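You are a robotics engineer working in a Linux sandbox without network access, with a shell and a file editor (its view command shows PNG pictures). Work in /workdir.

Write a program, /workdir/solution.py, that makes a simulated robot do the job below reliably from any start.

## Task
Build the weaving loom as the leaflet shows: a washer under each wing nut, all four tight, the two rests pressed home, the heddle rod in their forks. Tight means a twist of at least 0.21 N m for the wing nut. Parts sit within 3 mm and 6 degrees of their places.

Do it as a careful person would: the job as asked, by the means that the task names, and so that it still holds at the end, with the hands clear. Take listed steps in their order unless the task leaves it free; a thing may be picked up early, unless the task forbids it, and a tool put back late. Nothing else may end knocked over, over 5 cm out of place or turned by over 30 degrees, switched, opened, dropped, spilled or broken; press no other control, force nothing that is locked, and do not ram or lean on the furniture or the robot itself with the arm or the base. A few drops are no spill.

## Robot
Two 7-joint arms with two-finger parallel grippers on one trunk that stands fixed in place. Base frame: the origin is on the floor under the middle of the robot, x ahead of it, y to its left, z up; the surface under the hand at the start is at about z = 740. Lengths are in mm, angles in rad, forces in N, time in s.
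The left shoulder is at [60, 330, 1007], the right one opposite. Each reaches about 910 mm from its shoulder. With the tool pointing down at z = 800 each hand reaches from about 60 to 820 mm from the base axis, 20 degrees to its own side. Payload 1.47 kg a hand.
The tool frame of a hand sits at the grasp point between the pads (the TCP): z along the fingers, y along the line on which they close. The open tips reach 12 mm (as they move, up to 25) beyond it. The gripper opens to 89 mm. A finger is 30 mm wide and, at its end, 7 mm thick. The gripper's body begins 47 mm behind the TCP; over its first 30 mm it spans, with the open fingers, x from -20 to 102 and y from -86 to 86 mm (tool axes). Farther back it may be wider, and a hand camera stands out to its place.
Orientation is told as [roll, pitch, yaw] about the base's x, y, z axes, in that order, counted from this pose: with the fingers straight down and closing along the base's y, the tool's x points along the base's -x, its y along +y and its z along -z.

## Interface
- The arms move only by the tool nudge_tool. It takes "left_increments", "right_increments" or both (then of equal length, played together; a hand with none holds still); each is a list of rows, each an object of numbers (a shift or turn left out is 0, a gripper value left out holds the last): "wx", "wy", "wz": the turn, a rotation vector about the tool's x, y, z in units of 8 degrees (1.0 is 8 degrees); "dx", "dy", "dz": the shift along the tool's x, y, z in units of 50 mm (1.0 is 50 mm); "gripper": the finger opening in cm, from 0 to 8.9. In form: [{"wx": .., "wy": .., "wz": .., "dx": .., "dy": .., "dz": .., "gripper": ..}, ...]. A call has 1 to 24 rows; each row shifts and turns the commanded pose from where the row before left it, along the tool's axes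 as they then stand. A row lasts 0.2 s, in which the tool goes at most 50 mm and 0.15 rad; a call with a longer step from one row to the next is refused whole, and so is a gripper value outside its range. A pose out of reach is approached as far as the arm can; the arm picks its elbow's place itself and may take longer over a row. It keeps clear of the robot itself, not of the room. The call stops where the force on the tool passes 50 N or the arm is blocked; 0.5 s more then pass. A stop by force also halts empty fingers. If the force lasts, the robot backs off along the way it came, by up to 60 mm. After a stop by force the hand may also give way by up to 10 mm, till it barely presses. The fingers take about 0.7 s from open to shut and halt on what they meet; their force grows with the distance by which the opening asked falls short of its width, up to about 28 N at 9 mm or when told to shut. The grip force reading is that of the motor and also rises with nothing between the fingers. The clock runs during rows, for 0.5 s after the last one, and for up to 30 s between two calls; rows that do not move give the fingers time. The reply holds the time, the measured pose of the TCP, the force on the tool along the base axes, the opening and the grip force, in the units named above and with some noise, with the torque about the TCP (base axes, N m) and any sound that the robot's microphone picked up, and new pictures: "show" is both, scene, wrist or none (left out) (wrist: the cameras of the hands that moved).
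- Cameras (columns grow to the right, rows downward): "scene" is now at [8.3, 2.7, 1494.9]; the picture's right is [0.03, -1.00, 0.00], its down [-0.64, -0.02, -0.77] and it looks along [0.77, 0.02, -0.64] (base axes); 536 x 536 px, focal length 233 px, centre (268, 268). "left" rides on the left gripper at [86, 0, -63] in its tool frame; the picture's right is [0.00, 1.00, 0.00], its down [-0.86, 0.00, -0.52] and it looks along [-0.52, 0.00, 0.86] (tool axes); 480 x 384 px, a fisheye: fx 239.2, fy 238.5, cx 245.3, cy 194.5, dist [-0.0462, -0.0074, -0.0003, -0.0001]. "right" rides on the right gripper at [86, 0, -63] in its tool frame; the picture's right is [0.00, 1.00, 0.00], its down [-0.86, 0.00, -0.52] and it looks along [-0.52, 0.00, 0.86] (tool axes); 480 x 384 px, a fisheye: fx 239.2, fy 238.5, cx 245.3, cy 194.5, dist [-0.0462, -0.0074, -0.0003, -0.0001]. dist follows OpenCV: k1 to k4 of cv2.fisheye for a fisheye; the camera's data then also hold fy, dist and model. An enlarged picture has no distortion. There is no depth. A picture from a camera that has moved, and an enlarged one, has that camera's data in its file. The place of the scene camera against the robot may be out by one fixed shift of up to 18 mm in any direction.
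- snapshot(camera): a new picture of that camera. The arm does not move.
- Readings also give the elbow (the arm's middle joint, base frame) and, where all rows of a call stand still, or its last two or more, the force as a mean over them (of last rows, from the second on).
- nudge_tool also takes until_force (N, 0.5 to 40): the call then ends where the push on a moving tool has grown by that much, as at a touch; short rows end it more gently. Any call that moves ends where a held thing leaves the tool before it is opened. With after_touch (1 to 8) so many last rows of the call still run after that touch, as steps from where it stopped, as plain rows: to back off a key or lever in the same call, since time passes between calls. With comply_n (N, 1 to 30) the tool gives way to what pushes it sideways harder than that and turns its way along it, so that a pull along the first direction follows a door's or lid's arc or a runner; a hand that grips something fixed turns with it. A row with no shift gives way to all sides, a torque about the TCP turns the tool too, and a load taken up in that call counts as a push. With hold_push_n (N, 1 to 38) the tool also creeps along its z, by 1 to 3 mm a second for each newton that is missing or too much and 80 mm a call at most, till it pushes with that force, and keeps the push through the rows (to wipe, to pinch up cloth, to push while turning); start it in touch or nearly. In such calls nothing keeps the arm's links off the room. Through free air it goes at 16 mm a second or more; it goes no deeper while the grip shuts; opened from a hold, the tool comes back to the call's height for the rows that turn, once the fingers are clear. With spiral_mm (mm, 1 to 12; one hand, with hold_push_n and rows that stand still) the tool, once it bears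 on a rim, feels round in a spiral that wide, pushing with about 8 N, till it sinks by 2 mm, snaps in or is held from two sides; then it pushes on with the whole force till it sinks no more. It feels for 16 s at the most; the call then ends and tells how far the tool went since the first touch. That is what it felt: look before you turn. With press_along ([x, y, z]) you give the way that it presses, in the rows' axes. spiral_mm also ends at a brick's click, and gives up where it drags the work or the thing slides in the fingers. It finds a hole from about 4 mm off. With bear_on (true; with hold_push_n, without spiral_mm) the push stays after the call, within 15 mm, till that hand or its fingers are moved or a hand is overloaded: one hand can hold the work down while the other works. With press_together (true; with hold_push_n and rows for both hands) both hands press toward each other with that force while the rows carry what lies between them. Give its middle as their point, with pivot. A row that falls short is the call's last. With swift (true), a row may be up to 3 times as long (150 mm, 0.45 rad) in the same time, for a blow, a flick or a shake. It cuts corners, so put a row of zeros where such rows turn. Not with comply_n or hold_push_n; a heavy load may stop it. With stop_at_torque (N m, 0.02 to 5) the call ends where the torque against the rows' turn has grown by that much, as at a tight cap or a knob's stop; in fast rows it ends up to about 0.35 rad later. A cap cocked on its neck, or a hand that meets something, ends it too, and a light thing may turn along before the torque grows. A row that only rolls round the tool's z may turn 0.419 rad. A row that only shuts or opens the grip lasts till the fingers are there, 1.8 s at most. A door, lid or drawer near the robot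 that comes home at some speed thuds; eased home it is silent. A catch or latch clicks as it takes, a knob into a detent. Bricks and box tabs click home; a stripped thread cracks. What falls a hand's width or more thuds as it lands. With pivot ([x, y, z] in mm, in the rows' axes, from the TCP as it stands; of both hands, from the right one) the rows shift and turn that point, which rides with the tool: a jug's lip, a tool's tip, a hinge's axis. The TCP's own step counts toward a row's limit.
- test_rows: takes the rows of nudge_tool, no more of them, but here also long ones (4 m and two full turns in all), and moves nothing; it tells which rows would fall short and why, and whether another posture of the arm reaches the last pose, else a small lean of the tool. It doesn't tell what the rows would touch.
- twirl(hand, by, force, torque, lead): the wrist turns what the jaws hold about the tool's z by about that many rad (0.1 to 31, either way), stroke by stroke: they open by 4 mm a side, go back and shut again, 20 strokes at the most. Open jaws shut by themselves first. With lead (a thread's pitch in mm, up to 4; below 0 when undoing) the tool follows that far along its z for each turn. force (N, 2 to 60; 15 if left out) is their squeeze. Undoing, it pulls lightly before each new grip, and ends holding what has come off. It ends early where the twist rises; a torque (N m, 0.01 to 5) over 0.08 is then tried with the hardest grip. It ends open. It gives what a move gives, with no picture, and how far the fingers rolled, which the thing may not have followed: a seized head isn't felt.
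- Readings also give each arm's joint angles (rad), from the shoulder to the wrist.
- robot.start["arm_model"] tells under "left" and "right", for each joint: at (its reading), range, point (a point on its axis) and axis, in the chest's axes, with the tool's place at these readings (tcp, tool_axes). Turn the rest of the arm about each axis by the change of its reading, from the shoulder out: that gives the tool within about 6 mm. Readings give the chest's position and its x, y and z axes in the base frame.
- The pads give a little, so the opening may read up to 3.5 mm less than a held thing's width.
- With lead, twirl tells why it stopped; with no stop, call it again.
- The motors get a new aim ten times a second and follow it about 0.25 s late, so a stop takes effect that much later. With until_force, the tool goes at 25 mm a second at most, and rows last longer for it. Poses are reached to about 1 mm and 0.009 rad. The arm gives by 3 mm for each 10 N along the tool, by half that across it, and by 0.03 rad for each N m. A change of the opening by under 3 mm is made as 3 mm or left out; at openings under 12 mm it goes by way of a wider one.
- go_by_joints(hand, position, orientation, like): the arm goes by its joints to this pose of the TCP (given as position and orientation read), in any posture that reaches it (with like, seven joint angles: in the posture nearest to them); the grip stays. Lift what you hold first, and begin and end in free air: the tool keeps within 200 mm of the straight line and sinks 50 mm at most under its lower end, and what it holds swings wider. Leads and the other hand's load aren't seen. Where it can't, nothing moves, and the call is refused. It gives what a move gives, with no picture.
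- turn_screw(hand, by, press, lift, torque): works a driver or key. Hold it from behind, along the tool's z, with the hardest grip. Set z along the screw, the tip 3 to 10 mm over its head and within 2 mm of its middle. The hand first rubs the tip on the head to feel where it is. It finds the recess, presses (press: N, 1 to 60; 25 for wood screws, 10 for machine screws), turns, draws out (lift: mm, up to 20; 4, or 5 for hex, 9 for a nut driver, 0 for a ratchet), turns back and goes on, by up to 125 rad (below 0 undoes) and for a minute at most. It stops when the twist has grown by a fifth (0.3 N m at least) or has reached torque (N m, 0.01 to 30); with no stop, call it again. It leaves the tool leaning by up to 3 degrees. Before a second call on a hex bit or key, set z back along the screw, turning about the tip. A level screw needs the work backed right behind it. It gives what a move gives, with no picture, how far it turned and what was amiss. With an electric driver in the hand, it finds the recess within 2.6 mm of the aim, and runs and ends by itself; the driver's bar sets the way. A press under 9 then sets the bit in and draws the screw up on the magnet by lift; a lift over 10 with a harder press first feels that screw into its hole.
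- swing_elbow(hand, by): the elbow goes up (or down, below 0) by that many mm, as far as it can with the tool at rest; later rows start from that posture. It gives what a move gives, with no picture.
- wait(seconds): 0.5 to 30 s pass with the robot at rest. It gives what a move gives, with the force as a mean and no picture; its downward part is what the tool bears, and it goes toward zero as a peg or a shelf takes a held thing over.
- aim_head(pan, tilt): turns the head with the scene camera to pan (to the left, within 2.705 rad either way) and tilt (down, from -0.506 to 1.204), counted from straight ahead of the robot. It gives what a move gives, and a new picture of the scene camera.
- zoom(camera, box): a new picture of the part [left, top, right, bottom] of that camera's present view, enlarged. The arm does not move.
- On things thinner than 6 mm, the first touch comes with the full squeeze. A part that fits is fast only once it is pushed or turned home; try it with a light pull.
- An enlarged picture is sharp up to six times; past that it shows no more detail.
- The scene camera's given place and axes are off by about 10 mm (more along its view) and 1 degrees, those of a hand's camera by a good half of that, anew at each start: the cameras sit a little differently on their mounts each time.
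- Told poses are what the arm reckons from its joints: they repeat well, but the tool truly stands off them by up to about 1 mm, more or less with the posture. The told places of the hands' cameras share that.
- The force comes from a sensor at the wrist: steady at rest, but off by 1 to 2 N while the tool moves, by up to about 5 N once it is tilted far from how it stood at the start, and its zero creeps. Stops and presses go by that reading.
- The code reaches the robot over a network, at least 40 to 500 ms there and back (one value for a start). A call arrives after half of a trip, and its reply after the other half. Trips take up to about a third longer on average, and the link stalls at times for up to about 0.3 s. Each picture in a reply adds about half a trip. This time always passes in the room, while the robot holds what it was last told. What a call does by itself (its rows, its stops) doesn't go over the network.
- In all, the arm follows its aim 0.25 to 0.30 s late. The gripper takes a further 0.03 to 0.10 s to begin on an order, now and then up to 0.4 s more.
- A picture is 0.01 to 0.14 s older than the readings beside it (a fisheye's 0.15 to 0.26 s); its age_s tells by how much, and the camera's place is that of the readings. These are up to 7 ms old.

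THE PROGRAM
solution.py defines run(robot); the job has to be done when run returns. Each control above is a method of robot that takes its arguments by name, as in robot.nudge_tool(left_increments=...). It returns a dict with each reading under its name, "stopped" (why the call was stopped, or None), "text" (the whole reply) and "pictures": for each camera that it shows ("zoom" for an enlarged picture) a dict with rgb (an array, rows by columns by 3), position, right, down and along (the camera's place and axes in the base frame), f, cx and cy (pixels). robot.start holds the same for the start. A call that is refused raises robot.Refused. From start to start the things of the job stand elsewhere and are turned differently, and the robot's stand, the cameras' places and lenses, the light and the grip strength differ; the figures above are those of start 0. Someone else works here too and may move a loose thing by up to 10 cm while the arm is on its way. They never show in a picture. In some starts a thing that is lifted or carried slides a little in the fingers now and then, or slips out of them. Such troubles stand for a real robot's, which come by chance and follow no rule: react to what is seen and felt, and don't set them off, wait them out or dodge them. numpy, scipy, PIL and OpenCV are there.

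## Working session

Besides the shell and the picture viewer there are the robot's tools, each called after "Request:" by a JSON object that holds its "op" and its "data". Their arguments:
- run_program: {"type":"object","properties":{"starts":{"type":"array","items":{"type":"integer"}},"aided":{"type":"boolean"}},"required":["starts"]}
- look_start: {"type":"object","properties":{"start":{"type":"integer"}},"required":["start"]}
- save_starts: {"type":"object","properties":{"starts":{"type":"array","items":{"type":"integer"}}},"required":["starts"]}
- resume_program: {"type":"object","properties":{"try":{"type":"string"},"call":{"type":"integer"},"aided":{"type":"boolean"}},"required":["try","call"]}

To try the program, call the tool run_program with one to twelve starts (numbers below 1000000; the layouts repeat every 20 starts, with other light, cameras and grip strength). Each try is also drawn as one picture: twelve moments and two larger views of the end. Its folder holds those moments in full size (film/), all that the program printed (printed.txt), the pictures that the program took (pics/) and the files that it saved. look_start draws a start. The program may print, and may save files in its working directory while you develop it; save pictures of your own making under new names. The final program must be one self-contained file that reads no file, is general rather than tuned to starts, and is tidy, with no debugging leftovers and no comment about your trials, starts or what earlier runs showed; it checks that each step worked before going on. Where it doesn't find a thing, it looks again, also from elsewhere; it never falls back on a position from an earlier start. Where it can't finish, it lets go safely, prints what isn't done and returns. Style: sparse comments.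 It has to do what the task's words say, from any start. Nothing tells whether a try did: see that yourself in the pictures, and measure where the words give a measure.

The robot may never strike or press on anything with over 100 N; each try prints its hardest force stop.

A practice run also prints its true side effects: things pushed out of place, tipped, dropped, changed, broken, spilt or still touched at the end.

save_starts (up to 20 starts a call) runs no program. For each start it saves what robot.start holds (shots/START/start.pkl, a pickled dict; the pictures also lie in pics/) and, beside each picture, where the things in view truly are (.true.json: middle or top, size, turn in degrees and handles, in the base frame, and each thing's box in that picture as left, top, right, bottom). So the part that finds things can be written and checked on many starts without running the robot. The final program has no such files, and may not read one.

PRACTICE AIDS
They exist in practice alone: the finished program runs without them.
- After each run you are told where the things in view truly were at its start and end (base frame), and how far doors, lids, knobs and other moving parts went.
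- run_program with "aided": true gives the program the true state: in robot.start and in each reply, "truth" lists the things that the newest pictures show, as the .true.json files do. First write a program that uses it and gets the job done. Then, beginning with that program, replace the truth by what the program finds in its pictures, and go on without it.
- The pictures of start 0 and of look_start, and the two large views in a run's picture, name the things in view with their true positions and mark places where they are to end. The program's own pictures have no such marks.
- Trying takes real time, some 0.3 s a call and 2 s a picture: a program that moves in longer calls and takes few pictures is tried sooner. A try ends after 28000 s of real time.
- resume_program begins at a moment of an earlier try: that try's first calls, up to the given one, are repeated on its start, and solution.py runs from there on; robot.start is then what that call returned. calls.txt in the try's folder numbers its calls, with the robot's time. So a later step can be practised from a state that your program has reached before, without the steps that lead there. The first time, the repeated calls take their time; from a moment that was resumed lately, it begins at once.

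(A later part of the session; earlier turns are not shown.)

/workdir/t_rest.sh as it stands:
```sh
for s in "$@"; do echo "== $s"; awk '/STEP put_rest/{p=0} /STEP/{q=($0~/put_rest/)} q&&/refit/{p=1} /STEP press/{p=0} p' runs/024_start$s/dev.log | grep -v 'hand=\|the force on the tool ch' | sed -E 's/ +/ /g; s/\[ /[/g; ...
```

```bash
cd /workdir; ./lf 026_start226 700 1080 150 | grep -v 'study\|gauge.*washer.*met [01].[6-9]\|grip 0 2\|^[0-9]* v[0-9]' | head -70
```

```text
704  stopped in row 22 (left hand): the torque grew by the amount asked; 
704 P=4 T=0.12 [679.2 220.7 820.6] w 2.7 F [0.3 0.5 1.] M -0.09 J7 -0.899
710 P=10 [680.7 220.3 821.4] w 2.7 F [-4.2 1.6 9.2] M 0.06 J7 1.864
713 P=10 [681.3 220.1 821.3] w 2.7 F [-2.8 1.2 10.3] M 0.21 J7 1.552
715 P=10 [682. 220.3 821.4] w 3.1 F [-0.8 1.1 9.1] M 0.37 J7 1.244
715 tighten True [9.1 0.37] [-0.4 -0.01]
719 STEP check
735 refit v113 [-1.8 6.7 0.] -2.9 met 0.75
735 gauge v113 washer 2 met 1.00 [0.1 0.5 0.2]
735 gauge v113 washer 1 met 1.00 [-0.1 0.2 0.]
735 gauge v113 washer 3 met 1.00 [0. -0.2 0.2]
735 audit [] built 9 [[0.6, -4.3], [1.6, -4.3]]
735 STEP square
735 loosen_nuts
747 refit v117 [0.1 0.1 0.] -0.1 met 0.72
747 gauge v117 wing nut 0 met 0.51 [0.3 0. 0.4]
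758 lower 0.37 miss [0.44 -0.12] F [-0.4 0.4 -0.1] w 42.4
762 P=10 [684.1 221.9 822.5] w 2.7 F [-4.1 1. 9.9] M -0.03 J7 -0.302
781 refit v119 [4.6 -3.1 0.] 1.5 met 0.75
781 gauge v119 washer 2 met 1.00 [0.2 0.2 0.1]
781 gauge v119 washer 1 met 1.00 [0.6 -0. 0.2]
781 gauge v119 washer 3 met 1.00 [0.2 0.2 0.2]
781 gauge v119 wing nut 0 met 0.86 [-0.1 -0.1 0.3]
781 audit [] built 9 [[0.1, -3.4], [-1.5, -3.4]]
781 slide_rail 1.20
795 inspect v123 r <rail [498. 105. 749.6] yaw -91.6 tilt 0.0> d [-0.6 0.3 0.5 0. -0. 0.1] met 0.93
795 clasp <[498. 105. 774.] right c0.2 w32+14 p0/r0->p0 [498. 104. 749.]>
806 lower -0.18 miss [-0.39 0.38] F [-0.2 -0.5 -0.1] w 46.4
808 grip 23 31.9
808 regard v125 r w 31.9 [-0.2 -0. 28.] yaw -179.6 tilt 179.7 d [-0.2 -0. -0.1 -0.5 0.1 0.1] met 0.98
817 STEP check
839 refit v127 [-0.3 0.1 0.] 0.0 met 0.71
839 gauge v127 washer 2 met 1.00 [0.1 0.1 0.1]
839 gauge v127 washer 1 met 1.00 [0.5 -0.4 0.1]
839 gauge v127 washer 3 met 1.00 [0. 0. 0.1]
839 gauge v127 wing nut 0 met 0.83 None
839 gauge v127 wing nut 0 met 0.83 None
839 audit ['<wing nut [684.8 222. 786.9] yaw 66.4 tilt 0.0>'] built 8 [[0.1, 1.1], [-1.0, 1.1]]
839 PRINT a wing nut is not in its place [88.8, 45.6]
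839 survey
858 refit v131 [2. -0.3 0.] 0.0 met 0.88
883 refit v149 [-2.2 0.4 0.] 0.1 met 0.79
883 gauge v149 washer 2 met 1.00 [0.1 0.3 0.1]
883 gauge v149 washer 1 met 1.00 [0.5 -0.2 0.1]
883 gauge v149 washer 3 met 1.00 [-0. 0.1 0.1]
883 gauge v149 wing nut 0 met 0.88 [-0.1 -0.1 0.2]
883 audit [] built 9 [[0.2, 1.1], [-1.0, 1.1]]
883 STEP screw_on 0
898 refit v153 [-0. -0.4 0.] -0.1 met 0.87
898 gauge v153 wing nut 0 met 0.47 [0.1 0. 0.]
910 lower -0.64 miss [0.05 0.19] F [-0.1 0.2 -0.1] w 42.0
914  stopped in row 8 (left hand): the torque grew by the amount asked; 
914 P=4 T=0.12 [684.9 221.9 821.1] w 2.7 F [-0.9 0.6 0.7] M -0.12 J7 1.73
919 P=10 [685.9 221.7 821.3] w 2.7 F [-4.6 1. 11.3] M 0.17 J7 1.62
921 P=10 [686.8 221.9 821.1] w 3.1 F [-1.4 0.7 9.4] M 0.35 J7 1.306
921 tighten True [9.4 0.35] [0.2 -0.01]
925 STEP check
940 refit v155 [0.1 2.2 0.] -1.2 met 0.70
940 gauge v155 washer 2 met 1.00 [0. 0.4 0.2]
940 gauge v155 washer 1 met 1.00 [0.6 0. 0.1]
940 gauge v155 washer 3 met 1.00 [-0.8 -0.6 0.2]
940 audit [] built 9 [[-0.2, 0.2], [0.1, 0.2]]
940 STEP start_nut 1
973 (<[715. -266. 754.] right c3.6 w32+9 p0/r-0->p75 [404. 26. 745.]> True) 1.9s
983 inspect v165 r <wing nut [713.4 -274. 757.9] yaw -10.0 tilt 116.0> d [-0.8 0.1 -0.3 -0.1 1.8 0.9] met 0.76
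983 clasp <[715. -266. 754.] right c2.1 w32+9 p0/r-0->p75 [404. 26. 745.]>
994 lower -0.26 miss [1.27 -0.01] F [-0.2 -0.2 2.6] w 40.7
995  stopped in row 1 (right hand): the force on the tool passed its limit at 50 N (the readings are from after the stop); 
995 grip 22.8 31.9
1007 (<[488. -261. 754.] right c3.7 w32+9 p0/r0->p75 [404. 26. 745.]> True) 0.4s
```

```bash
cd /workdir; ./lf 026_start232 1142 1285 150 | grep -v 'gauge.*washer.*met [01].[6-9]\|grip 0 2' | tail -22; echo; ./lf 026_start226 994 1080 170 | head -20; echo;  ./lf 026_start227 900 950 170 | head;  ./lf 026_start227 1120 1175 170 | head -20
```

```text
1186 study <wing nut [614.4 -297. 757.9] yaw 79.1 tilt 115.6>
1197 v227 met 0.64 <wing nut [614.6 -295.9 758.] yaw 78.3 tilt 116.1>
1197 study <wing nut [725.9 -275. 757.3] yaw 55.0 tilt 101.9>
1205 v229 met 0.73 <wing nut [725.9 -273.9 756.2] yaw 55.2 tilt 98.6>
1205 study <wing nut [370.5 55.2 747.2] yaw 136.9 tilt 94.2>
1216 v231 met 0.66 <wing nut [369.3 56.7 747.2] yaw 139.5 tilt 98.5>
1216 study <wing nut [688.7 216.3 782.1] yaw -31.3 tilt 141.4>
1233 v233 met 0.25 <wing nut [684.2 216.2 779.8] yaw 163.4 tilt 0.0>
1233 (<[684. 216. 788.] left c1.1 w32+9 p-0/r-0->p0 [404. -80. 740.]> True) 4.5s
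1246 inspect v235 l <wing nut [684.2 218.9 785.7] yaw -16.5 tilt 0.0> d [0.8 -2.6 5.9 0. 0. -313.9] met 0.47
1246 clasp <[684. 219. 794.] left c0.3 w32+9 p0/r0->p-0 [404. -80. 740.]>
1253 lower 0.05 miss [0.49 0.06] F [0. -0.5 0.3] w 40.9
1255 grip 22.8 31.9
1257 regard v236 l w 31.9 [-2.6 -0.1 31.7] yaw -89.8 tilt 169.5 d [0.1 2.7 0.3 18.5 -1. -0.5] met 0.81
1257 put <[685. 219. 839.] left c0.3 w32+9 p0/r0->p-0 [404. -80. 740.]>
1260 PRINT a wing nut has slipped out of the hand [21.7, 88.7]
1260 survey
1279 refit v237 [0. -0. 0.] 0.0 met 0.10
1279 find_frame ..
1279 PRINT the frame is not in sight [88.3, 88.7]
1279 survey


994 lower -0.26 miss [1.27 -0.01] F [-0.2 -0.2 2.6] w 40.7
995  stopped in row 1 (right hand): the force on the tool passed its limit at 50 N (the readings are from after the stop); 
995 grip 22.8 31.9
1000 study <wing nut [713.4 -274. 757.9] yaw -10.0 tilt 116.0>
1007 v166 met 0.78 <wing nut [714.2 -273.9 757.9] yaw -11.6 tilt 115.9>
1007 (<[488. -261. 754.] right c3.7 w32+9 p0/r0->p75 [404. 26. 745.]> True) 0.4s
1015 inspect v168 r <wing nut [485.5 -269. 757.9] yaw -14.6 tilt 115.8> d [-0.8 0.2 -0.5 -0.1 0.8 0.4] met 0.78
1015 clasp <[488. -261. 754.] right c2.1 w32+9 p-0/r-0->p75 [404. 26. 745.]>
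1026 lower -0.57 miss [-0.57 -0.5] F [0.1 -0.3 0.] w 41.2
1028 grip 22.8 31.9
1030 regard v169 r w 31.9 [-17.9 0.2 16.4] yaw 89.7 tilt 64.3 d [0.2 0.1 -0.2 0.5 -1. 1.2] met 0.84
1030 put <[487. -261. 799.] right c2.1 w32+9 p-0/r-0->p75 [404. 26. 745.]>
1041 regard v170 r w 31.9 [-18. 0.2 16.5] yaw 88.2 tilt 64.4 d [-0. 0.1 -0.1 0.1 -1.3 -3.4] met 0.86
1045 lower 5.06 miss [0.82 -1.29] F [1. -1.1 -2.6] w 31.9
1049 inspect v171 r <wing nut [404.2 25.4 740.] yaw -144.8 tilt 0.0> d [-0.6 0.5 -5.1 -0. -0. 9.4] met 0.49
1049 STEP start_nut 1
1049 (<[404. 25. 749.] right c0.8 w2+14 p0/r-0->p0 [677. -14. 797.]> True) 0.1s
1059 inspect v172 r <wing nut [403.5 26. 740.] yaw -145.2 tilt 0.0> d [0.2 -0.8 0. -0. -0. -0.7] met 0.65
1059 clasp <[404. 26. 749.] right c0.3 w2+14 p0/r-0->p0 [677. -14. 797.]>
1070 lower -0.86 miss [-0.23 0.18] F [0.2 0.1 -0.7] w 16.8

901 regard v240 l w 2.7 [-0.5 -0.1 34.3] yaw 0.3 tilt 179.5 d [-0. 0.1 -0.1 0. 0.8 -0.] met 0.79
911 refit v241 [0.2 0.7 0.] -0.3 met 0.70
911 regard v243 l w 2.7 [-0.3 -0.1 34.3] yaw 0.1 tilt 179.6 d [0.2 -0. 0. -0.4 -1.4 0.2] met 0.86
911 gauge v242 washer 0 met 0.38 [0. -0.8 0.2]
920 lower 10.77 miss [1.35 0.48] F [0.2 0.2 1.2] w 2.7
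924 lower 10.77 miss [0.65 0.28] F [0.8 0.1 0.5] w 2.7
928 lower 10.77 miss [-0.75 0.28] F [-0.2 0.9 0.8] w 2.7
931 caught False [-0.5 -0.01] [-0.3 -0.02]
939 refit v244 [0.3 0.1 0.] -0.2 met 0.69
939 regard v246 l w 2.7 [-0.5 -0.2 34.2] yaw 0.5 tilt 179.3 d [-0.2 0.1 0.1 -0.5 -0. -0.6] met 0.74
1126 v303 met 0.68 <wing nut [713.7 -232.9 757.9] yaw 94.1 tilt 115.9>
1126 study <wing nut [672.5 -279.3 747.9] yaw 82.5 tilt 91.5>
1132 v305 met 0.71 <wing nut [672.4 -280. 747.4] yaw 81.2 tilt 89.0>
1132 study <wing nut [399.9 23.6 740.] yaw 38.8 tilt 0.0>
1141 v307 met 0.43 <wing nut [399.5 23.2 740.] yaw 38.4 tilt 0.0>
1141 study <wing nut [677.4 312.3 778.6] yaw -109.1 tilt 107.5>
1152 v309 met 0.34 <wing nut [672.7 309.7 783.3] yaw -16.3 tilt 145.2>
1152 (<[400. 23. 749.] left c0.9 w2+14 p0/r-0->p0 [675. 315. 797.]> True) 0.0s
1159 inspect v311 l <wing nut [400.2 24.4 740.] yaw 38.1 tilt 0.0> d [1.3 0.5 -0. 0. 0. -0.7] met 0.62
1159 clasp <[400. 24. 749.] left c0.4 w2+14 p0/r0->p0 [675. 315. 797.]>
1164 lower 0.24 miss [-0.23 -0.02] F [0.9 0.3 0.] w 16.5
1165 grip 0 2.7
1167 regard v312 l w 2.7 [-0.9 -0.2 34.8] yaw -179.8 tilt 179.6 d [0.7 -0.2 -0.4 -0.3 -0.5 -0.2] met 0.84
1168 PRINT a wing nut has slipped out of the hand [0.0, 88.5]
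1168 survey
1169 ! go_by_joints stopped (left hand): the held thing left the tool; 
1169 PRINT the left hand was stopped: stopped (left hand): the held thing left the tool; 
1173 END real 4461 cpu 216
```

```bash
cd /workdir; grep -a 'STEP\|PRINT\|50 N\|audit \[\|tighten' runs/026_start235/dev.log | sed -E 's/ +/ /g; s/#[0-9]+//; s/! nudge_tool//' | cut -c1-90 | awk '$1>470' | tr '\n' '|' | cut -c1-3500; echo; ./lf 026_start235 925 970 170; ./lf 026_start235 1425 1467 170;  ./lf 026_start235 1800 1836 170
```

```text
 487.3   stopped in row 1 (right hand): the force on the tool passed its limit at 50 N (th| 488.1   stopped in row 1 (right hand): the force on the tool passed its limit at 50 N (th| 496.9  PRINT a wing nut is not where it was [88.3, 88.7]| 535.8  audit [] built 8 [[-0.1, -0.7], [0.3, -0.7]]| 535.8  STEP start_nut 0| 604.3  STEP start_nut 0| 754.3  tighten True [10.3 0.38] [ 0.5 -0.01]| 757.8  STEP check| 769.6  audit [] built 9 [[0.0, -4.7], [2.0, -4.7]]| 769.6  STEP square| 806.6  audit [] built 9 [[-0.1, -3.5], [-2.2, -3.5]]| 834.0  STEP check| 852.6  audit [] built 9 [[0.3, 0.8], [-0.7, 0.8]]| 852.6  STEP screw_on 0| 880.6  tighten True [9.9 0.37] [ 0.2 -0.01]| 884.0  STEP check| 895.8  audit [] built 9 [[-0.8, -2.4], [1.6, -2.4]]| 895.8  STEP start_nut 1| 915.6   stopped in row 1 (right hand): the force on the tool passed its limit at 50 N (th| 966.7  PRINT it found no way there; nothing moved [31.9, 88.7]| 975.7   stopped in row 9 (left hand): the force on the tool passed its limit at 50 N (the|1014.2  audit [] built 9 [[-1.0, -2.9], [1.1, -2.9]]|1014.2  STEP square|1059.4  PRINT the frame is not where it was [88.7, 88.7]|1102.8  audit [] built 9 [[-1.3, -1.1], [-1.6, -1.1]]|1102.8  STEP screw_on 0|1135.1  tighten True [11.1 0.43] [ 0.1 -0.02]|1138.5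  STEP check|1150.4  audit [] built 9 [[-0.9, -3.8], [0.5, -3.8]]|1150.4  STEP square|1191.5  audit [] built 9 [[-1.1, -2.3], [-1.3, -2.3]]|1217.4  STEP check|1236.6  audit [] built 9 [[-0.5, 0.8], [-0.3, 0.8]]|1236.6  STEP screw_on 0|1267.2  tighten True [9.5 0.43] [ 0. -0.01]|1270.6  STEP check|1282.5  audit [] built 9 [[-0.8, -1.6], [1.2, -1.6]]|1282.5  STEP start_nut 1|1347.5  PRINT it found no way there; nothing moved [31.9, 88.7]|1395.4  audit [] built 9 [[-1.0, -1.2], [1.6, -1.1]]|1395.4  STEP start_nut 1|1465.9  PRINT a wing nut has slipped out of the hand [20.3, 88.7]|1497.3  audit [] built 9 [[-0.5, -0.8], [1.2, -0.8]]|1497.3  STEP start_nut 1|1599.7  STEP start_nut 1|1740.1  tighten True [10.4 0.39] [-0.3 0.02]|1744.0  STEP start_nut 2|1809.9  STEP start_nut 2|1834.9  PRINT a wing nut has slipped out of the hand [0.0, 40.9]|1870.9  audit [] built 10 [[-0.6, -1.0], [0.3, -1.0]]|1870.9  STEP start_nut 2|1936.9  STEP start_nut 2|2092.7  tighten True [9.1 0.4] [0.3 0. ]|2096.4  STEP start_nut 3|2152.3  STEP start_nut 3|2303.5  tighten True [24.1 0.52] [-0.3 -0.02]|2307.4  STEP check|2326.6  audit [] built 12 [[-0.3, -7.0], [0.1, -7.0]]|2326.6  STEP square|2363.0  PRINT the frame is not where it was [42.0, 42.0]|2409.7  audit ['<wing nut [753.5 282. 786.4] yaw 40.9 tilt 0.0>'] built 11 [[-0.0, -0.6], |2409.7  STEP square|2444.9  STEP check|2458.4  audit [] built 11 [[0.0, -1.0], [-0.1, -1.0]]|2458.4  STEP start_nut 0|2464.9  PRINT a wing nut is not where it was [88.7, 88.7]|2495.7  audit [] built 11 [[-0.3, -1.1], [-0.5, -1.1]]|2495.7  STEP start_nut 0|

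926 v179 met 0.65 <wing nut [514.6 -160.9 758.] yaw 63.8 tilt 116.8>
926 (<[508. -157. 754.] left c3.9 w32+9 p0/r-0->p76 [322. -86. 745.]> True) 2.3s
942 inspect v181 l <wing nut [513.3 -159.3 757.9] yaw 63.5 tilt 115.4> d [0.9 -0.8 1.7 2.3 0.4 0.2] met 0.69
942 clasp <[506. -156. 754.] left c2.3 w32+9 p-0/r-0->p74 [322. -86. 745.]>
951 lower -1.22 miss [0.74 -0.24] F [-1. -0.5 1.2] w 41.2
953 grip 22.8 31.9
955 regard v182 l w 31.9 [-17.5 -0.1 16.6] yaw 91.1 tilt 64.5 d [-0.1 0.6 0.1 -0.4 0.7 3.7] met 0.83
955 put <[506. -156. 796.] left c2.3 w32+9 p-0/r-0->p74 [322. -86. 745.]>
966 PRINT it found no way there; nothing moved [31.9, 88.7]
966 put_back left

1441 inspect v295 l <wing nut [514.9 -157.4 756.2] yaw 63.2 tilt 98.5> d [1.1 -0.5 2. 0.3 -0.8 -1.8] met 0.74
1441 clasp <[507. -154. 755.] left c2.5 w32+9 p0/r-5->p67 [323. -85. 744.]>
1450 lower -0.84 miss [0.06 0.41] F [-0.8 0.3 2.2] w 40.9
1451 grip 22.8 31.9
1453 regard v296 l w 31.9 [-20.3 -1. 19.9] yaw 95.9 tilt 81.3 d [-1. 0.9 -1.8 -0.1 7.1 15.] met 0.84
1453 put <[508. -154. 797.] left c2.5 w32+9 p0/r-5->p67 [323. -85. 744.]>
1465 PRINT a wing nut has slipped out of the hand [20.3, 88.7]
1465 survey

1803 regard v344 r w 31.9 [-18.9 -0.1 17.6] yaw 89.5 tilt 64.5 d [-0.1 0.1 -0. 0.2 -0.1 -0.5] met 0.84
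1806 lower 3.92 miss [-0.28 -0.21] F [0.6 0.7 0.2] w 31.9
1809 inspect v345 r <wing nut [402.1 23.6 740.] yaw -149.7 tilt 0.0> d [-0.1 2.3 -3.9 -0. 0. 5.1] met 0.50
1809 STEP start_nut 2
1809 (<[402. 24. 749.] left c0.9 w2+14 p0/r-0->p-0 [518. 308. 797.]> True) 0.0s
1821 inspect v346 l <wing nut [401.9 24.1 740.] yaw 30.1 tilt 0.0> d [-0.1 -0.5 0. 0. 0. 313.9] met 0.68
1821 clasp <[402. 24. 749.] left c0.3 w2+14 p0/r-0->p-0 [518. 308. 797.]>
1829 lower 0.94 miss [-0.81 0.06] F [-0.5 -0.2 0.4] w 16.3
1830 grip 0 2.9
1832 regard v347 l w 2.9 [0.2 -0.3 35.4] yaw 0.7 tilt 179.3 d [-0.3 0.3 -0.3 1.3 -0.5 -1.] met 0.75
1834 PRINT a wing nut has slipped out of the hand [0.0, 40.9]
1834 survey
```

```bash
cd /workdir; wc -l geom.py parts.py see.py bench.py hand.py plan.py work.py job.py dev.py prog.py dry.py; cat mk.sh; cat geom.py parts.py
```

```text
   330 geom.py
   118 parts.py
   139 see.py
   223 bench.py
   324 hand.py
   257 plan.py
   297 work.py
   550 job.py
   153 dev.py
     7 prog.py
   118 dry.py
  2516 total
#!/bin/bash
./build.sh geom.py parts.py see.py bench.py hand.py plan.py work.py job.py dev.py ${1:-prog.py} && python3 -m py_compile solution.py && (python3 -m pyflakes solution.py 2>/dev/null | grep -v 'redefinition\|imported but' | head)
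from copy import copy
import numpy as np
import cv2
from scipy.spatial import ConvexHull
from scipy.spatial.transform import Rotation as Rot

X, Y, UP = np.eye(3)


class Trouble(Exception):
    pass


class Lost(Trouble):
    pass


class Refusal(Trouble):
    pass


def unit(v):
    v = np.asarray(v, float)
    return v / (np.linalg.norm(v, axis=-1, keepdims=True) + 1e-12)


def turn(vec):
    return Rot.from_rotvec(vec).as_matrix()


def rz(a):
    return turn([0, 0, a])


def yaw_of(T):
    return np.arctan2(T[1, 0], T[0, 0])


def heading(along):
    """Level axes with x that way."""
    return rz(np.arctan2(along[1], along[0]))


def angle_of(R):
    return np.arccos(np.clip((np.trace(R) - 1) / 2, -1, 1))


def frame(R=None, p=(0, 0, 0)):
    T = np.eye(4)
    if R is not None:
        T[:3, :3] = R
    T[:3, 3] = p
    return T


def shifted(T, by):
    return frame(T[:3, :3], T[:3, 3] + by)


def inv(T):
    return frame(T[:3, :3].T, -T[:3, :3].T @ T[:3, 3])


def apply(T, P):
    return np.asarray(P, float) @ T[:3, :3].T + T[:3, 3]


def wrap(a, period=2 * np.pi):
    return (a + period / 2) % period - period / 2


def box(x, y, z):
    return np.array([[a, b, c] for a in x for b in y for c in z], float)


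def ring(r, z, x=0.0, y=0.0, n=32):
    a = np.arange(n) * 2 * np.pi / n
    return np.stack([x + r * np.cos(a), y + r * np.sin(a), np.full(n, float(z))], 1)


def lathe(profile, x=0.0, y=0.0, n=32):
    return np.vstack([ring(r, z, x, y, n) for r, z in profile])


def prism(outline_xz, half_y):
    return np.array([[x, s * half_y, z] for x, z in outline_xz for s in (-1, 1)], float)


class Shape:
    """A union of convex parts, with the rims of its holes as extra edges."""

    def __init__(self, parts, rims=(), tint=None, only=None):
        self.tint, self.only = tint, only
        self.parts = [np.asarray(p, float) for p in parts]
        self.planes, edges, n1, n2, owner = [], [], [], [], []
        first = 0
        for k, p in enumerate(self.parts):
            hull = ConvexHull(p)
            eq = hull.equations
            self.planes.append(eq[np.unique(eq.round(5), axis=0, return_index=True)[1]])
            for f, (tri, near) in enumerate(zip(hull.simplices, hull.neighbors)):
                for c, g in enumerate(near):
                    if g > f and eq[f, :3] @ eq[g, :3] < 0.9999:
                        edges.append(first + np.delete(tri, c))
                        n1.append(eq[f, :3]), n2.append(eq[g, :3]), owner.append(k)
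            first += len(p)
        for pts, normal in rims:
            for i in range(len(pts)):
                edges.append([first + i, first + (i + 1) % len(pts)])
                n1.append(normal), n2.append(normal), owner.append(-1)
            first += len(pts)
        self.V = np.vstack(self.parts + [pts for pts, _ in rims])
        self.E, self.owner = np.array(edges), np.array(owner)
        self.n1, self.n2 = np.array(n1, float), np.array(n2, float)
        self.sharp = ((self.n1 * self.n2).sum(1) < 0.8) | (self.owner < 0)
        self.centres = np.array([p.mean(0) for p in self.parts] + [np.zeros(3)])
        self.radii = np.array([np.linalg.norm(p - p.mean(0), axis=1).max() for p in self.parts])

    def blocks(self, eye, P, reach=1.0, grow=-0.03):
        """Which of the lines from eye to P, cut off at that share of their length, pass through it."""
        hit, towards = np.zeros(len(P), bool), self.centres[:-1] - eye
        close = (towards ** 2).sum(1) - (unit(P - eye) @ towards.T) ** 2 < (self.radii + 2 * abs(grow)) ** 2
        for k in np.flatnonzero(close.any(0)):
            eq, rays = self.planes[k], close[:, k]
            start = eq[:, :3] @ eye + eq[:, 3] - grow
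            rate = (P[rays] - eye) @ eq[:, :3].T
            t = -start / np.where(np.abs(rate) < 1e-9, 1e-9, rate)
            enter = np.where(rate < 0, t, 0).max(1)
            leave = np.where(rate >= 0, t, reach).min(1)
            hit[rays] |= enter < np.minimum(leave, reach)
        return hit

    def surface(self, spacing):
        """Points on its sharp edges and over its faces."""
        rng, points = np.random.default_rng(0), [self.V]
        for a, b in self.V[self.E[self.sharp]]:
            points.append(np.linspace(a, b, int(np.linalg.norm(b - a) / spacing * 2) + 2))
        for part in self.parts:
            corners = part[ConvexHull(part).simplices]
            area = np.linalg.norm(np.cross(corners[:, 1] - corners[:, 0], corners[:, 2] - corners[:, 0]), axis=1) / 2
            faces = rng.choice(len(area), int(area.sum() / spacing ** 2), p=area / area.sum())
            points.append(np.einsum('ni,nij->nj', rng.dirichlet([1, 1, 1], len(faces)), corners[faces]))
        return np.vstack(points)

    def gap(self, P):
        """A lower bound on the distance of each point from it; below 0 inside."""
        return np.min([(P @ eq[:, :3].T + eq[:, 3]).max(1) for eq in self.planes], 0)


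class View:
    """A picture with its camera; fix is the camera's true pose in its told frame."""

    def __init__(self, pic, fix=np.eye(4), cast=(0, 0)):
        self.rgb, self.cast = np.asarray(pic['rgb']), cast
        axes = np.stack([pic['right'], pic['down'], pic['along']], 1)
        self.told = frame(Rot.from_matrix(axes).as_matrix(), pic['position'])
        self.T = self.told @ fix
        self.f = np.array([pic['f'], pic.get('fy', pic['f'])])
        self.c = np.array([pic['cx'], pic['cy']]) - 0.5
        self.k = np.asarray(pic['dist']) if pic.get('model') == 'fisheye' else None
        self.size = np.array(self.rgb.shape[1::-1])
        self.smooth = cv2.GaussianBlur(self.rgb.astype(np.float32), (0, 0), 0.8)
        self.hidden_by, self.margin = [], 1.5

    def behind(self, things):
        """The same view, told that these things may hide others."""
        view = copy(self)
        view.hidden_by = self.hidden_by + [(t.kind.shape, t.T) for t in things]
        return view

    def hues(self, uv):
        """Red over green and green over blue at these pixels, as logarithms, less those of the board."""
        return -np.diff(np.log(sample(self.smooth, uv) + 6), axis=-1) - self.cast

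    def bend(self, t):
        return t * (1 + sum(k * t ** (2 * i + 2) for i, k in enumerate(self.k)))

    def pixels(self, Q):
        if self.k is None:
            return self.c + self.f * Q[..., :2] / np.maximum(Q[..., 2:], 1e-3)
        r = np.linalg.norm(Q[..., :2], axis=-1, keepdims=True) + 1e-9
        return self.c + self.f * Q[..., :2] / r * self.bend(np.minimum(np.arctan2(r, Q[..., 2:]), 1.5))

    def project(self, P):
        return self.pixels(apply(inv(self.T), P))

    def rays(self, uv):
        q = (np.asarray(uv, float) - self.c) / self.f
        if self.k is not None:
            r = np.linalg.norm(q, axis=-1, keepdims=True) + 1e-9
            t = np.linspace(0, 1.5, 300)
            q = q / r * np.tan(np.interp(r, self.bend(t), t))
        return unit(np.concatenate([q, np.ones_like(q[..., :1])], -1)) @ self.T[:3, :3].T

    def on_plane(self, uv, z):
        d = self.rays(uv)
        return self.T[:3, 3] + d * (z - self.T[2, 3]) / np.minimum(d[..., 2:], -1e-3)

    def inside(self, uv, margin=2):
        return ((uv > margin) & (uv < self.size - 1 - margin)).all(-1)

    def sees(self, P):
        ok, eye = self.inside(self.project(P)), self.T[:3, 3]
        for k, (shape, T) in enumerate(self.hidden_by):
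            back, ends = inv(T), P[ok] + 3 * (k > 0) * unit(eye - P[ok])
            ok[ok] = ~shape.blocks(apply(back, eye), apply(back, ends), grow=self.margin)
        return ok

    def scale(self, P):
        """Pixels per mm at P."""
        q = apply(inv(self.T), P)
        return self.f[0] / (q[2] if self.k is None else np.linalg.norm(q))


def sample(image, uv):
    flat = uv.reshape(-1, 2).astype(np.float32)
    rows = np.zeros((-(-len(flat) // 1024) * 1024, 2), np.float32)
    rows[:len(flat)] = flat
    out = cv2.remap(image, rows.reshape(-1, 1024, 2), None, cv2.INTER_LINEAR, borderMode=cv2.BORDER_REPLICATE)
    return out.reshape(len(rows), -1)[:len(flat)].reshape(uv.shape[:-1] + image.shape[2:])


def edge_points(view, shape, T, step=5.0, creases=True):
    """Points on the edges of the shape that the view shows: edge, share along it, picture normal, on the outline."""
    eye = apply(inv(T), view.T[:3, 3])
    A, B = shape.V[shape.E[:, 0]], shape.V[shape.E[:, 1]]
    to_eye = unit(eye - A)
    f1, f2 = (shape.n1 * to_eye).sum(1), (shape.n2 * to_eye).sum(1)
    border = (f1 > 0) != (f2 > 0)
    crease = shape.sharp & (np.minimum(f1, f2) > 0.2) & ((shape.owner < 0) | creases)
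    e = np.flatnonzero(border | crease)
    length = np.linalg.norm(view.project(apply(T, A[e])) - view.project(apply(T, B[e])), axis=1)
    count = np.minimum(length, 1500) / step
    marks = np.cumsum(count)
    at = np.arange(0.5, marks[-1]) if len(e) else np.zeros(0)
    k = np.searchsorted(marks, at)
    e, t = e[k], 1 - (marks[k] - at) / count[k]
    P = A[e] + t[:, None] * (B[e] - A[e])
    raised = P + (shape.owner[e] < 0)[:, None] * shape.n1[e]
    keep = view.sees(apply(T, P))
    keep[keep] = ~shape.blocks(eye, raised[keep])
    e, t, P = e[keep], t[keep], P[keep]
    uv = view.project(apply(T, P))
    along = unit(view.project(apply(T, P + 0.1 * unit(B[e] - A[e]))) - uv)
    normal = np.stack([along[:, 1], -along[:, 0]], 1)
    outward = view.project(apply(T, P + 0.1 * unit(P - shape.centres[shape.owner[e]]))) - uv
    normal *= np.where((normal * outward).sum(1) < 0, -1, 1)[:, None]
    outline = border[e] & ~shape.blocks(eye, P, reach=3.0)
    keep = np.ones(len(P), bool) if shape.only is None else shape.only(P, outline)
    return e[keep], t[keep], P[keep], uv[keep], normal[keep], outline[keep]


def find_edges(view, uv, normal, outline, reach, tint=None):
    """The offset along each normal to the picture's edge, and that edge's weight."""
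    s = np.arange(-reach - 1.5, reach + 1.51, 0.5)
    along = np.stack([-normal[:, 1], normal[:, 0]], 1)
    at = uv[:, None, None] + s[None, :, None, None] * normal[:, None, None] \
        + np.array([-1.5, 0, 1.5])[None, None, :, None] * along[:, None, None]
    colour = sample(view.smooth, at).mean(2)
    slope = np.linalg.norm(colour[:, 2:] - colour[:, :-2], axis=2)
    score = slope / (colour[:, 1:-1].mean(2) + 40)
    if tint is not None:
        level = tint(colour)
        fall = np.pad(level[:, :-4] - level[:, 4:], ((0, 0), (1, 1)), 'edge')
        score = np.where(outline[:, None], score * np.clip(fall / 0.15, 0.02, 1), score)
    s = s[1:-1]
    peak = (slope[:, 1:-1] >= slope[:, :-2]) & (slope[:, 1:-1] > slope[:, 2:])
    best = (np.sqrt(score[:, 1:-1]) * peak * np.exp(-0.5 * (s[1:-1] / reach) ** 2)).argmax(1) + 1
    i = np.arange(len(uv))
    a, b, c = slope[i, best - 1], slope[i, best], slope[i, best + 1]
    shift = np.clip(0.25 * (a - c) / np.minimum(a - 2 * b + c, -1e-6), -0.5, 0.5)
    weight = np.clip((score[i, best] - 0.02) / 0.1, 0, 1) * peak[i, best - 1]
    return s[best] + shift, weight


def warm(c):
    return np.log((c[..., 0] + 8) / (c[..., 2] + 8))


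def dark(c):
    return -np.log(c.mean(-1) + 8)


def nudged(T, x):
    """T shifted by x[:3] (mm) and turned about its own origin by x[3:6] (0.01 rad), both in the outer axes."""
    return frame(turn(np.asarray(x[3:6]) / 100) @ T[:3, :3], T[:3, 3] + x[:3])


def fit(place, spread, reach, step=4.0, rounds=6, tinted=1.0):
    """Fits x, which starts at 0 with that spread, so that the shapes of place(x) meet the pictures' edges.

    place(x) lists (view, shape, pose); tinted is the share of the rounds that heed the shapes' colours.
    Returns x and the share of the edges that were met.
    """
    spread = np.maximum(np.asarray(spread, float), 1e-4)
    x = np.zeros(len(spread))
    met = 0.0
    for done in np.minimum(np.arange(rounds) / max(rounds - 2, 1), 1):
        found, total = [], 0.0
        for k, (view, shape, T) in enumerate(place(x)):
            P, uv, normal, outline = edge_points(view, shape, T, step)[2:]
            if len(P) < 4:
                continue
            wide = np.clip(reach * view.scale(apply(T, P.mean(0))), 2, 70) ** (1 - done) * 2 ** done
            offset, weight = find_edges(view, uv, normal, outline, wide, shape.tint if done < 1.01 * tinted else None)
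            share = np.where(outline, 1.0, 0.5)
            found.append((k, P, uv + offset[:, None] * normal, normal, weight * share, np.full(len(P), wide / 4)))
            total += share.sum()
        if not found:
            return x, 0.0
        weight, width = (np.concatenate([f[i] for f in found]) for i in (4, 5))

        def misses(x):
            items = place(x)
            return np.concatenate([((items[k][0].project(apply(items[k][2], P)) - at) * normal).sum(1)
                                   for k, P, at, normal, _, _ in found])

        r, x0 = misses(x), x.copy()
        J = np.stack([(misses(x + 1e-2 * e) - r) / 1e-2 for e in np.eye(len(x))], 1)
        for _ in range(6):
            now = r + J @ (x - x0)
            w = weight / (1 + (now / width) ** 2) / (3 * width) ** 2
            x = x - np.linalg.solve(J.T @ (w[:, None] * J) + np.diag(spread ** -2), J.T @ (w * now) + x / spread ** 2)
        met = (np.minimum(3 * weight, 1) * np.where(weight > 0, 1, 0) * (np.abs(r + J @ (x - x0)) < 1.3)).sum() / len(weight)
    return x, met


def refine(views, shape, T, spread, reach, **how):
    x, met = fit(lambda x: [(v, shape, nudged(T, x)) for v in views], spread, reach, **how)
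    return nudged(T, x), met
from geom import *

TABLE_Z, BOARD_Z = 740.0, 749.0
QUARTER, HALF = frame(rz(np.pi / 2)), frame(rz(np.pi))


def tip_depth(opening):
    """How far the finger tips reach beyond the TCP."""
    return np.sqrt(55 ** 2 - (opening / 2 - 8.94) ** 2) - 29.6


def finger_parts(opening):
    def plate(half, end, radius, y0, y1):
        arc = np.linspace(0, np.pi / 2, 5)
        edge = [(s * (half - radius + radius * np.cos(t)), radius * (np.sin(t) - 1) - end) for s in (-1, 1) for t in arc]
        return np.array([[x, y, z] for x, z in edge + [(-half, -38.4), (half, -38.4)] for y in (y0, y1)])

    one = [plate(15.92, 0, 3.84, 2.05, 6.94), plate(14.47, 1.37, 2.26, 0, 2.05), plate(7.83, 7.93, 5.84, 6.94, 13.96)]
    return [(p + [0, opening / 2, tip_depth(opening)]) * [1, s, 1] for p in one for s in (1, -1)]


def finger_shape(opening):
    return Shape(finger_parts(opening), tint=dark, only=lambda P, outline: outline & (P[:, 2] > tip_depth(opening) - 32))


def hand_boxes(opening):
    """Boxes (x, y and z ranges, tool axes) that hold the hand."""
    half, tip = opening / 2, tip_depth(opening)
    boxes = [((-21, 38), (-48, 48), (-75, -47)), ((-38, 38), (-48, 48), (-150, -75)),
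             ((-20, 20), (-46 - 0.45 * opening, 46 + 0.45 * opening), (-80, -42)),
             ((70, 104), (-17, 17), (-88, -47)), ((20, 86), (-8, 8), (-110, -62))]
    for s in (1, -1):
        for x, y, z in ((16, (half, half + 7), (tip - 39, tip)), (8, (half + 7, half + 14), (tip - 39, tip - 8)),
                        (16, (half, half + 24), (-50, tip - 38))):
            boxes.append(((-x, x), tuple(sorted(s * np.array(y))), z))
    return np.array(boxes, float)


BOARD = Shape([box((-180, 180), (-440, 440), (-9, 0))], tint=lambda c: -warm(c))
STRIP_Y = -245.0
HOLDER_HOLES = np.array([(x + s, -385.0, 14) for x in (-105, 5) for s in (-12, 12)])
FIXTURES = Shape([box((x - 26, x + 26), (-399, -371), (0, 14)) for x in (-105, 5)]
                 + [box((-145, 85), (STRIP_Y - 4.75, STRIP_Y + 4.75), (0, 8))],
                 [(ring(3.6, z, x, y), UP) for x, y, z in HOLDER_HOLES], warm)

STUD_X, HOLE_X, PEG_X = 118.0, 92.0, 12.0
RAIL_H, BEAM_H, REST_H, STUD_TOP, WASHER_H = 20.0, 16.0, 38.0, 48.0, 1.6
ALONG_X = frame(turn([0, np.pi / 2, 0]))
WING = np.array([(5.2, 0.9), (12.1, 5.2), (15.9, 12.2), (14.5, 17.4), (9.9, 16.9), (5.0, 7.5)])
PRONG = np.array([(5.5, 22), (20, 22), (20, 38), (10, 38), (5.5, 33)])
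NUT_TIP = 12.2

STUD = Shape([lathe([(3, RAIL_H - STUD_TOP), (3, -1), (2, 0)], n=20)], only=lambda P, outline: outline)
RAIL = Shape([box((-140, 140), (-16, 16), (0, RAIL_H))] + [STUD.V + [x, 0, STUD_TOP] for x in (-STUD_X, STUD_X)],
             [(ring(3.1, RAIL_H - 0.9, x), UP) for x in (-PEG_X, PEG_X)], warm)
BEAM = Shape([box((-110, 110), (-15, 15), (0, BEAM_H)), box((-55, 55), (-5.5, 5.5), (BEAM_H, 24))],
             [(ring(3.5, BEAM_H, x), UP) for x in (-HOLE_X, HOLE_X)], warm,
             lambda P, outline: (P[:, 2] < BEAM_H + 0.1) & ((np.abs(P[:, 0]) > 60) | (np.abs(P[:, 1]) > 10)))
WASHER = Shape([lathe([(9.03, 0), (9.03, WASHER_H)], n=24)], [(ring(3.33, WASHER_H, n=24), UP)])
NUT = Shape([lathe([(7.2, 0), (6.05, 8)], n=28), prism(WING, 1.25), prism(WING * [-1, 1], 1.25)],
            [(ring(4.2, 0, n=24), -UP)], tint=warm)
REST = Shape([box((-20, 20), (-8, 8), (0, 23)), prism(PRONG, 8), prism(PRONG * [-1, 1], 8)]
             + [lathe([(2.2, -12), (2.9, -11), (2.9, 0)], x, n=16) for x in (-PEG_X, PEG_X)], tint=warm,
             only=lambda P, outline: outline | (np.abs(P[:, 2] - 22.5) > 0.6) | (np.abs(P[:, 0]) < 5.5))
ROD = Shape([apply(ALONG_X, lathe([(r - 0.8, -h), (r, 0.8 - h), (r, h - 0.8), (r - 0.8, h)], n=24))
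             for r, h in ((11, 82), (5, 107))], tint=warm)


def ramp(x, low, high):
    return np.clip((x - low) / (high - low), 0, 1)


def brass(h):
    return ramp(h[..., 1] - h[..., 0], 0.2, 0.42)


def light_wood(h):
    return ramp(h.sum(-1), 0.45, 0.65) * ramp(h[..., 1] - h[..., 0], 0, 0.06) * (1 - brass(h))


def dark_wood(h):
    return ramp(h[..., 0], 0.21, 0.32) * ramp(h[..., 0] - h[..., 1], -0.07, -0.01)


class Kind:
    def __init__(self, name, shape, colour, count, spacing):
        self.name, self.shape, self.colour, self.count = name, shape, colour, count
        self.points = shape.surface(spacing)
        self.size = np.ptp(shape.V, axis=0)
        self.middle = shape.V.min(0) + self.size / 2
        self.radius = np.linalg.norm(shape.V - self.middle, axis=1).max()


rail = Kind('rail', RAIL, light_wood, 2, 4.5)
beam = Kind('beam', BEAM, dark_wood, 2, 4.5)
rod = Kind('heddle rod', ROD, dark_wood, 1, 4.0)
washer = Kind('washer', WASHER, None, 4, 2.5)
nut = Kind('wing nut', NUT, brass, 4, 2.0)
rest = Kind('rest', REST, light_wood, 2, 3.0)
holders = Kind('holders', FIXTURES, light_wood, 1, 3.0)


class Thing:
    def __init__(self, kind, T, built=False):
        self.kind, self.T, self.built = kind, T, built
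        self.studied, self.fast = False, False
        self.slot = self.offset = None

    @property
    def middle(self):
        return apply(self.T, self.kind.middle)

    @property
    def points(self):
        return apply(self.T, self.kind.points)

    def gap(self, P):
        return self.kind.shape.gap(apply(inv(self.T), np.reshape(P, (-1, 3))))
```

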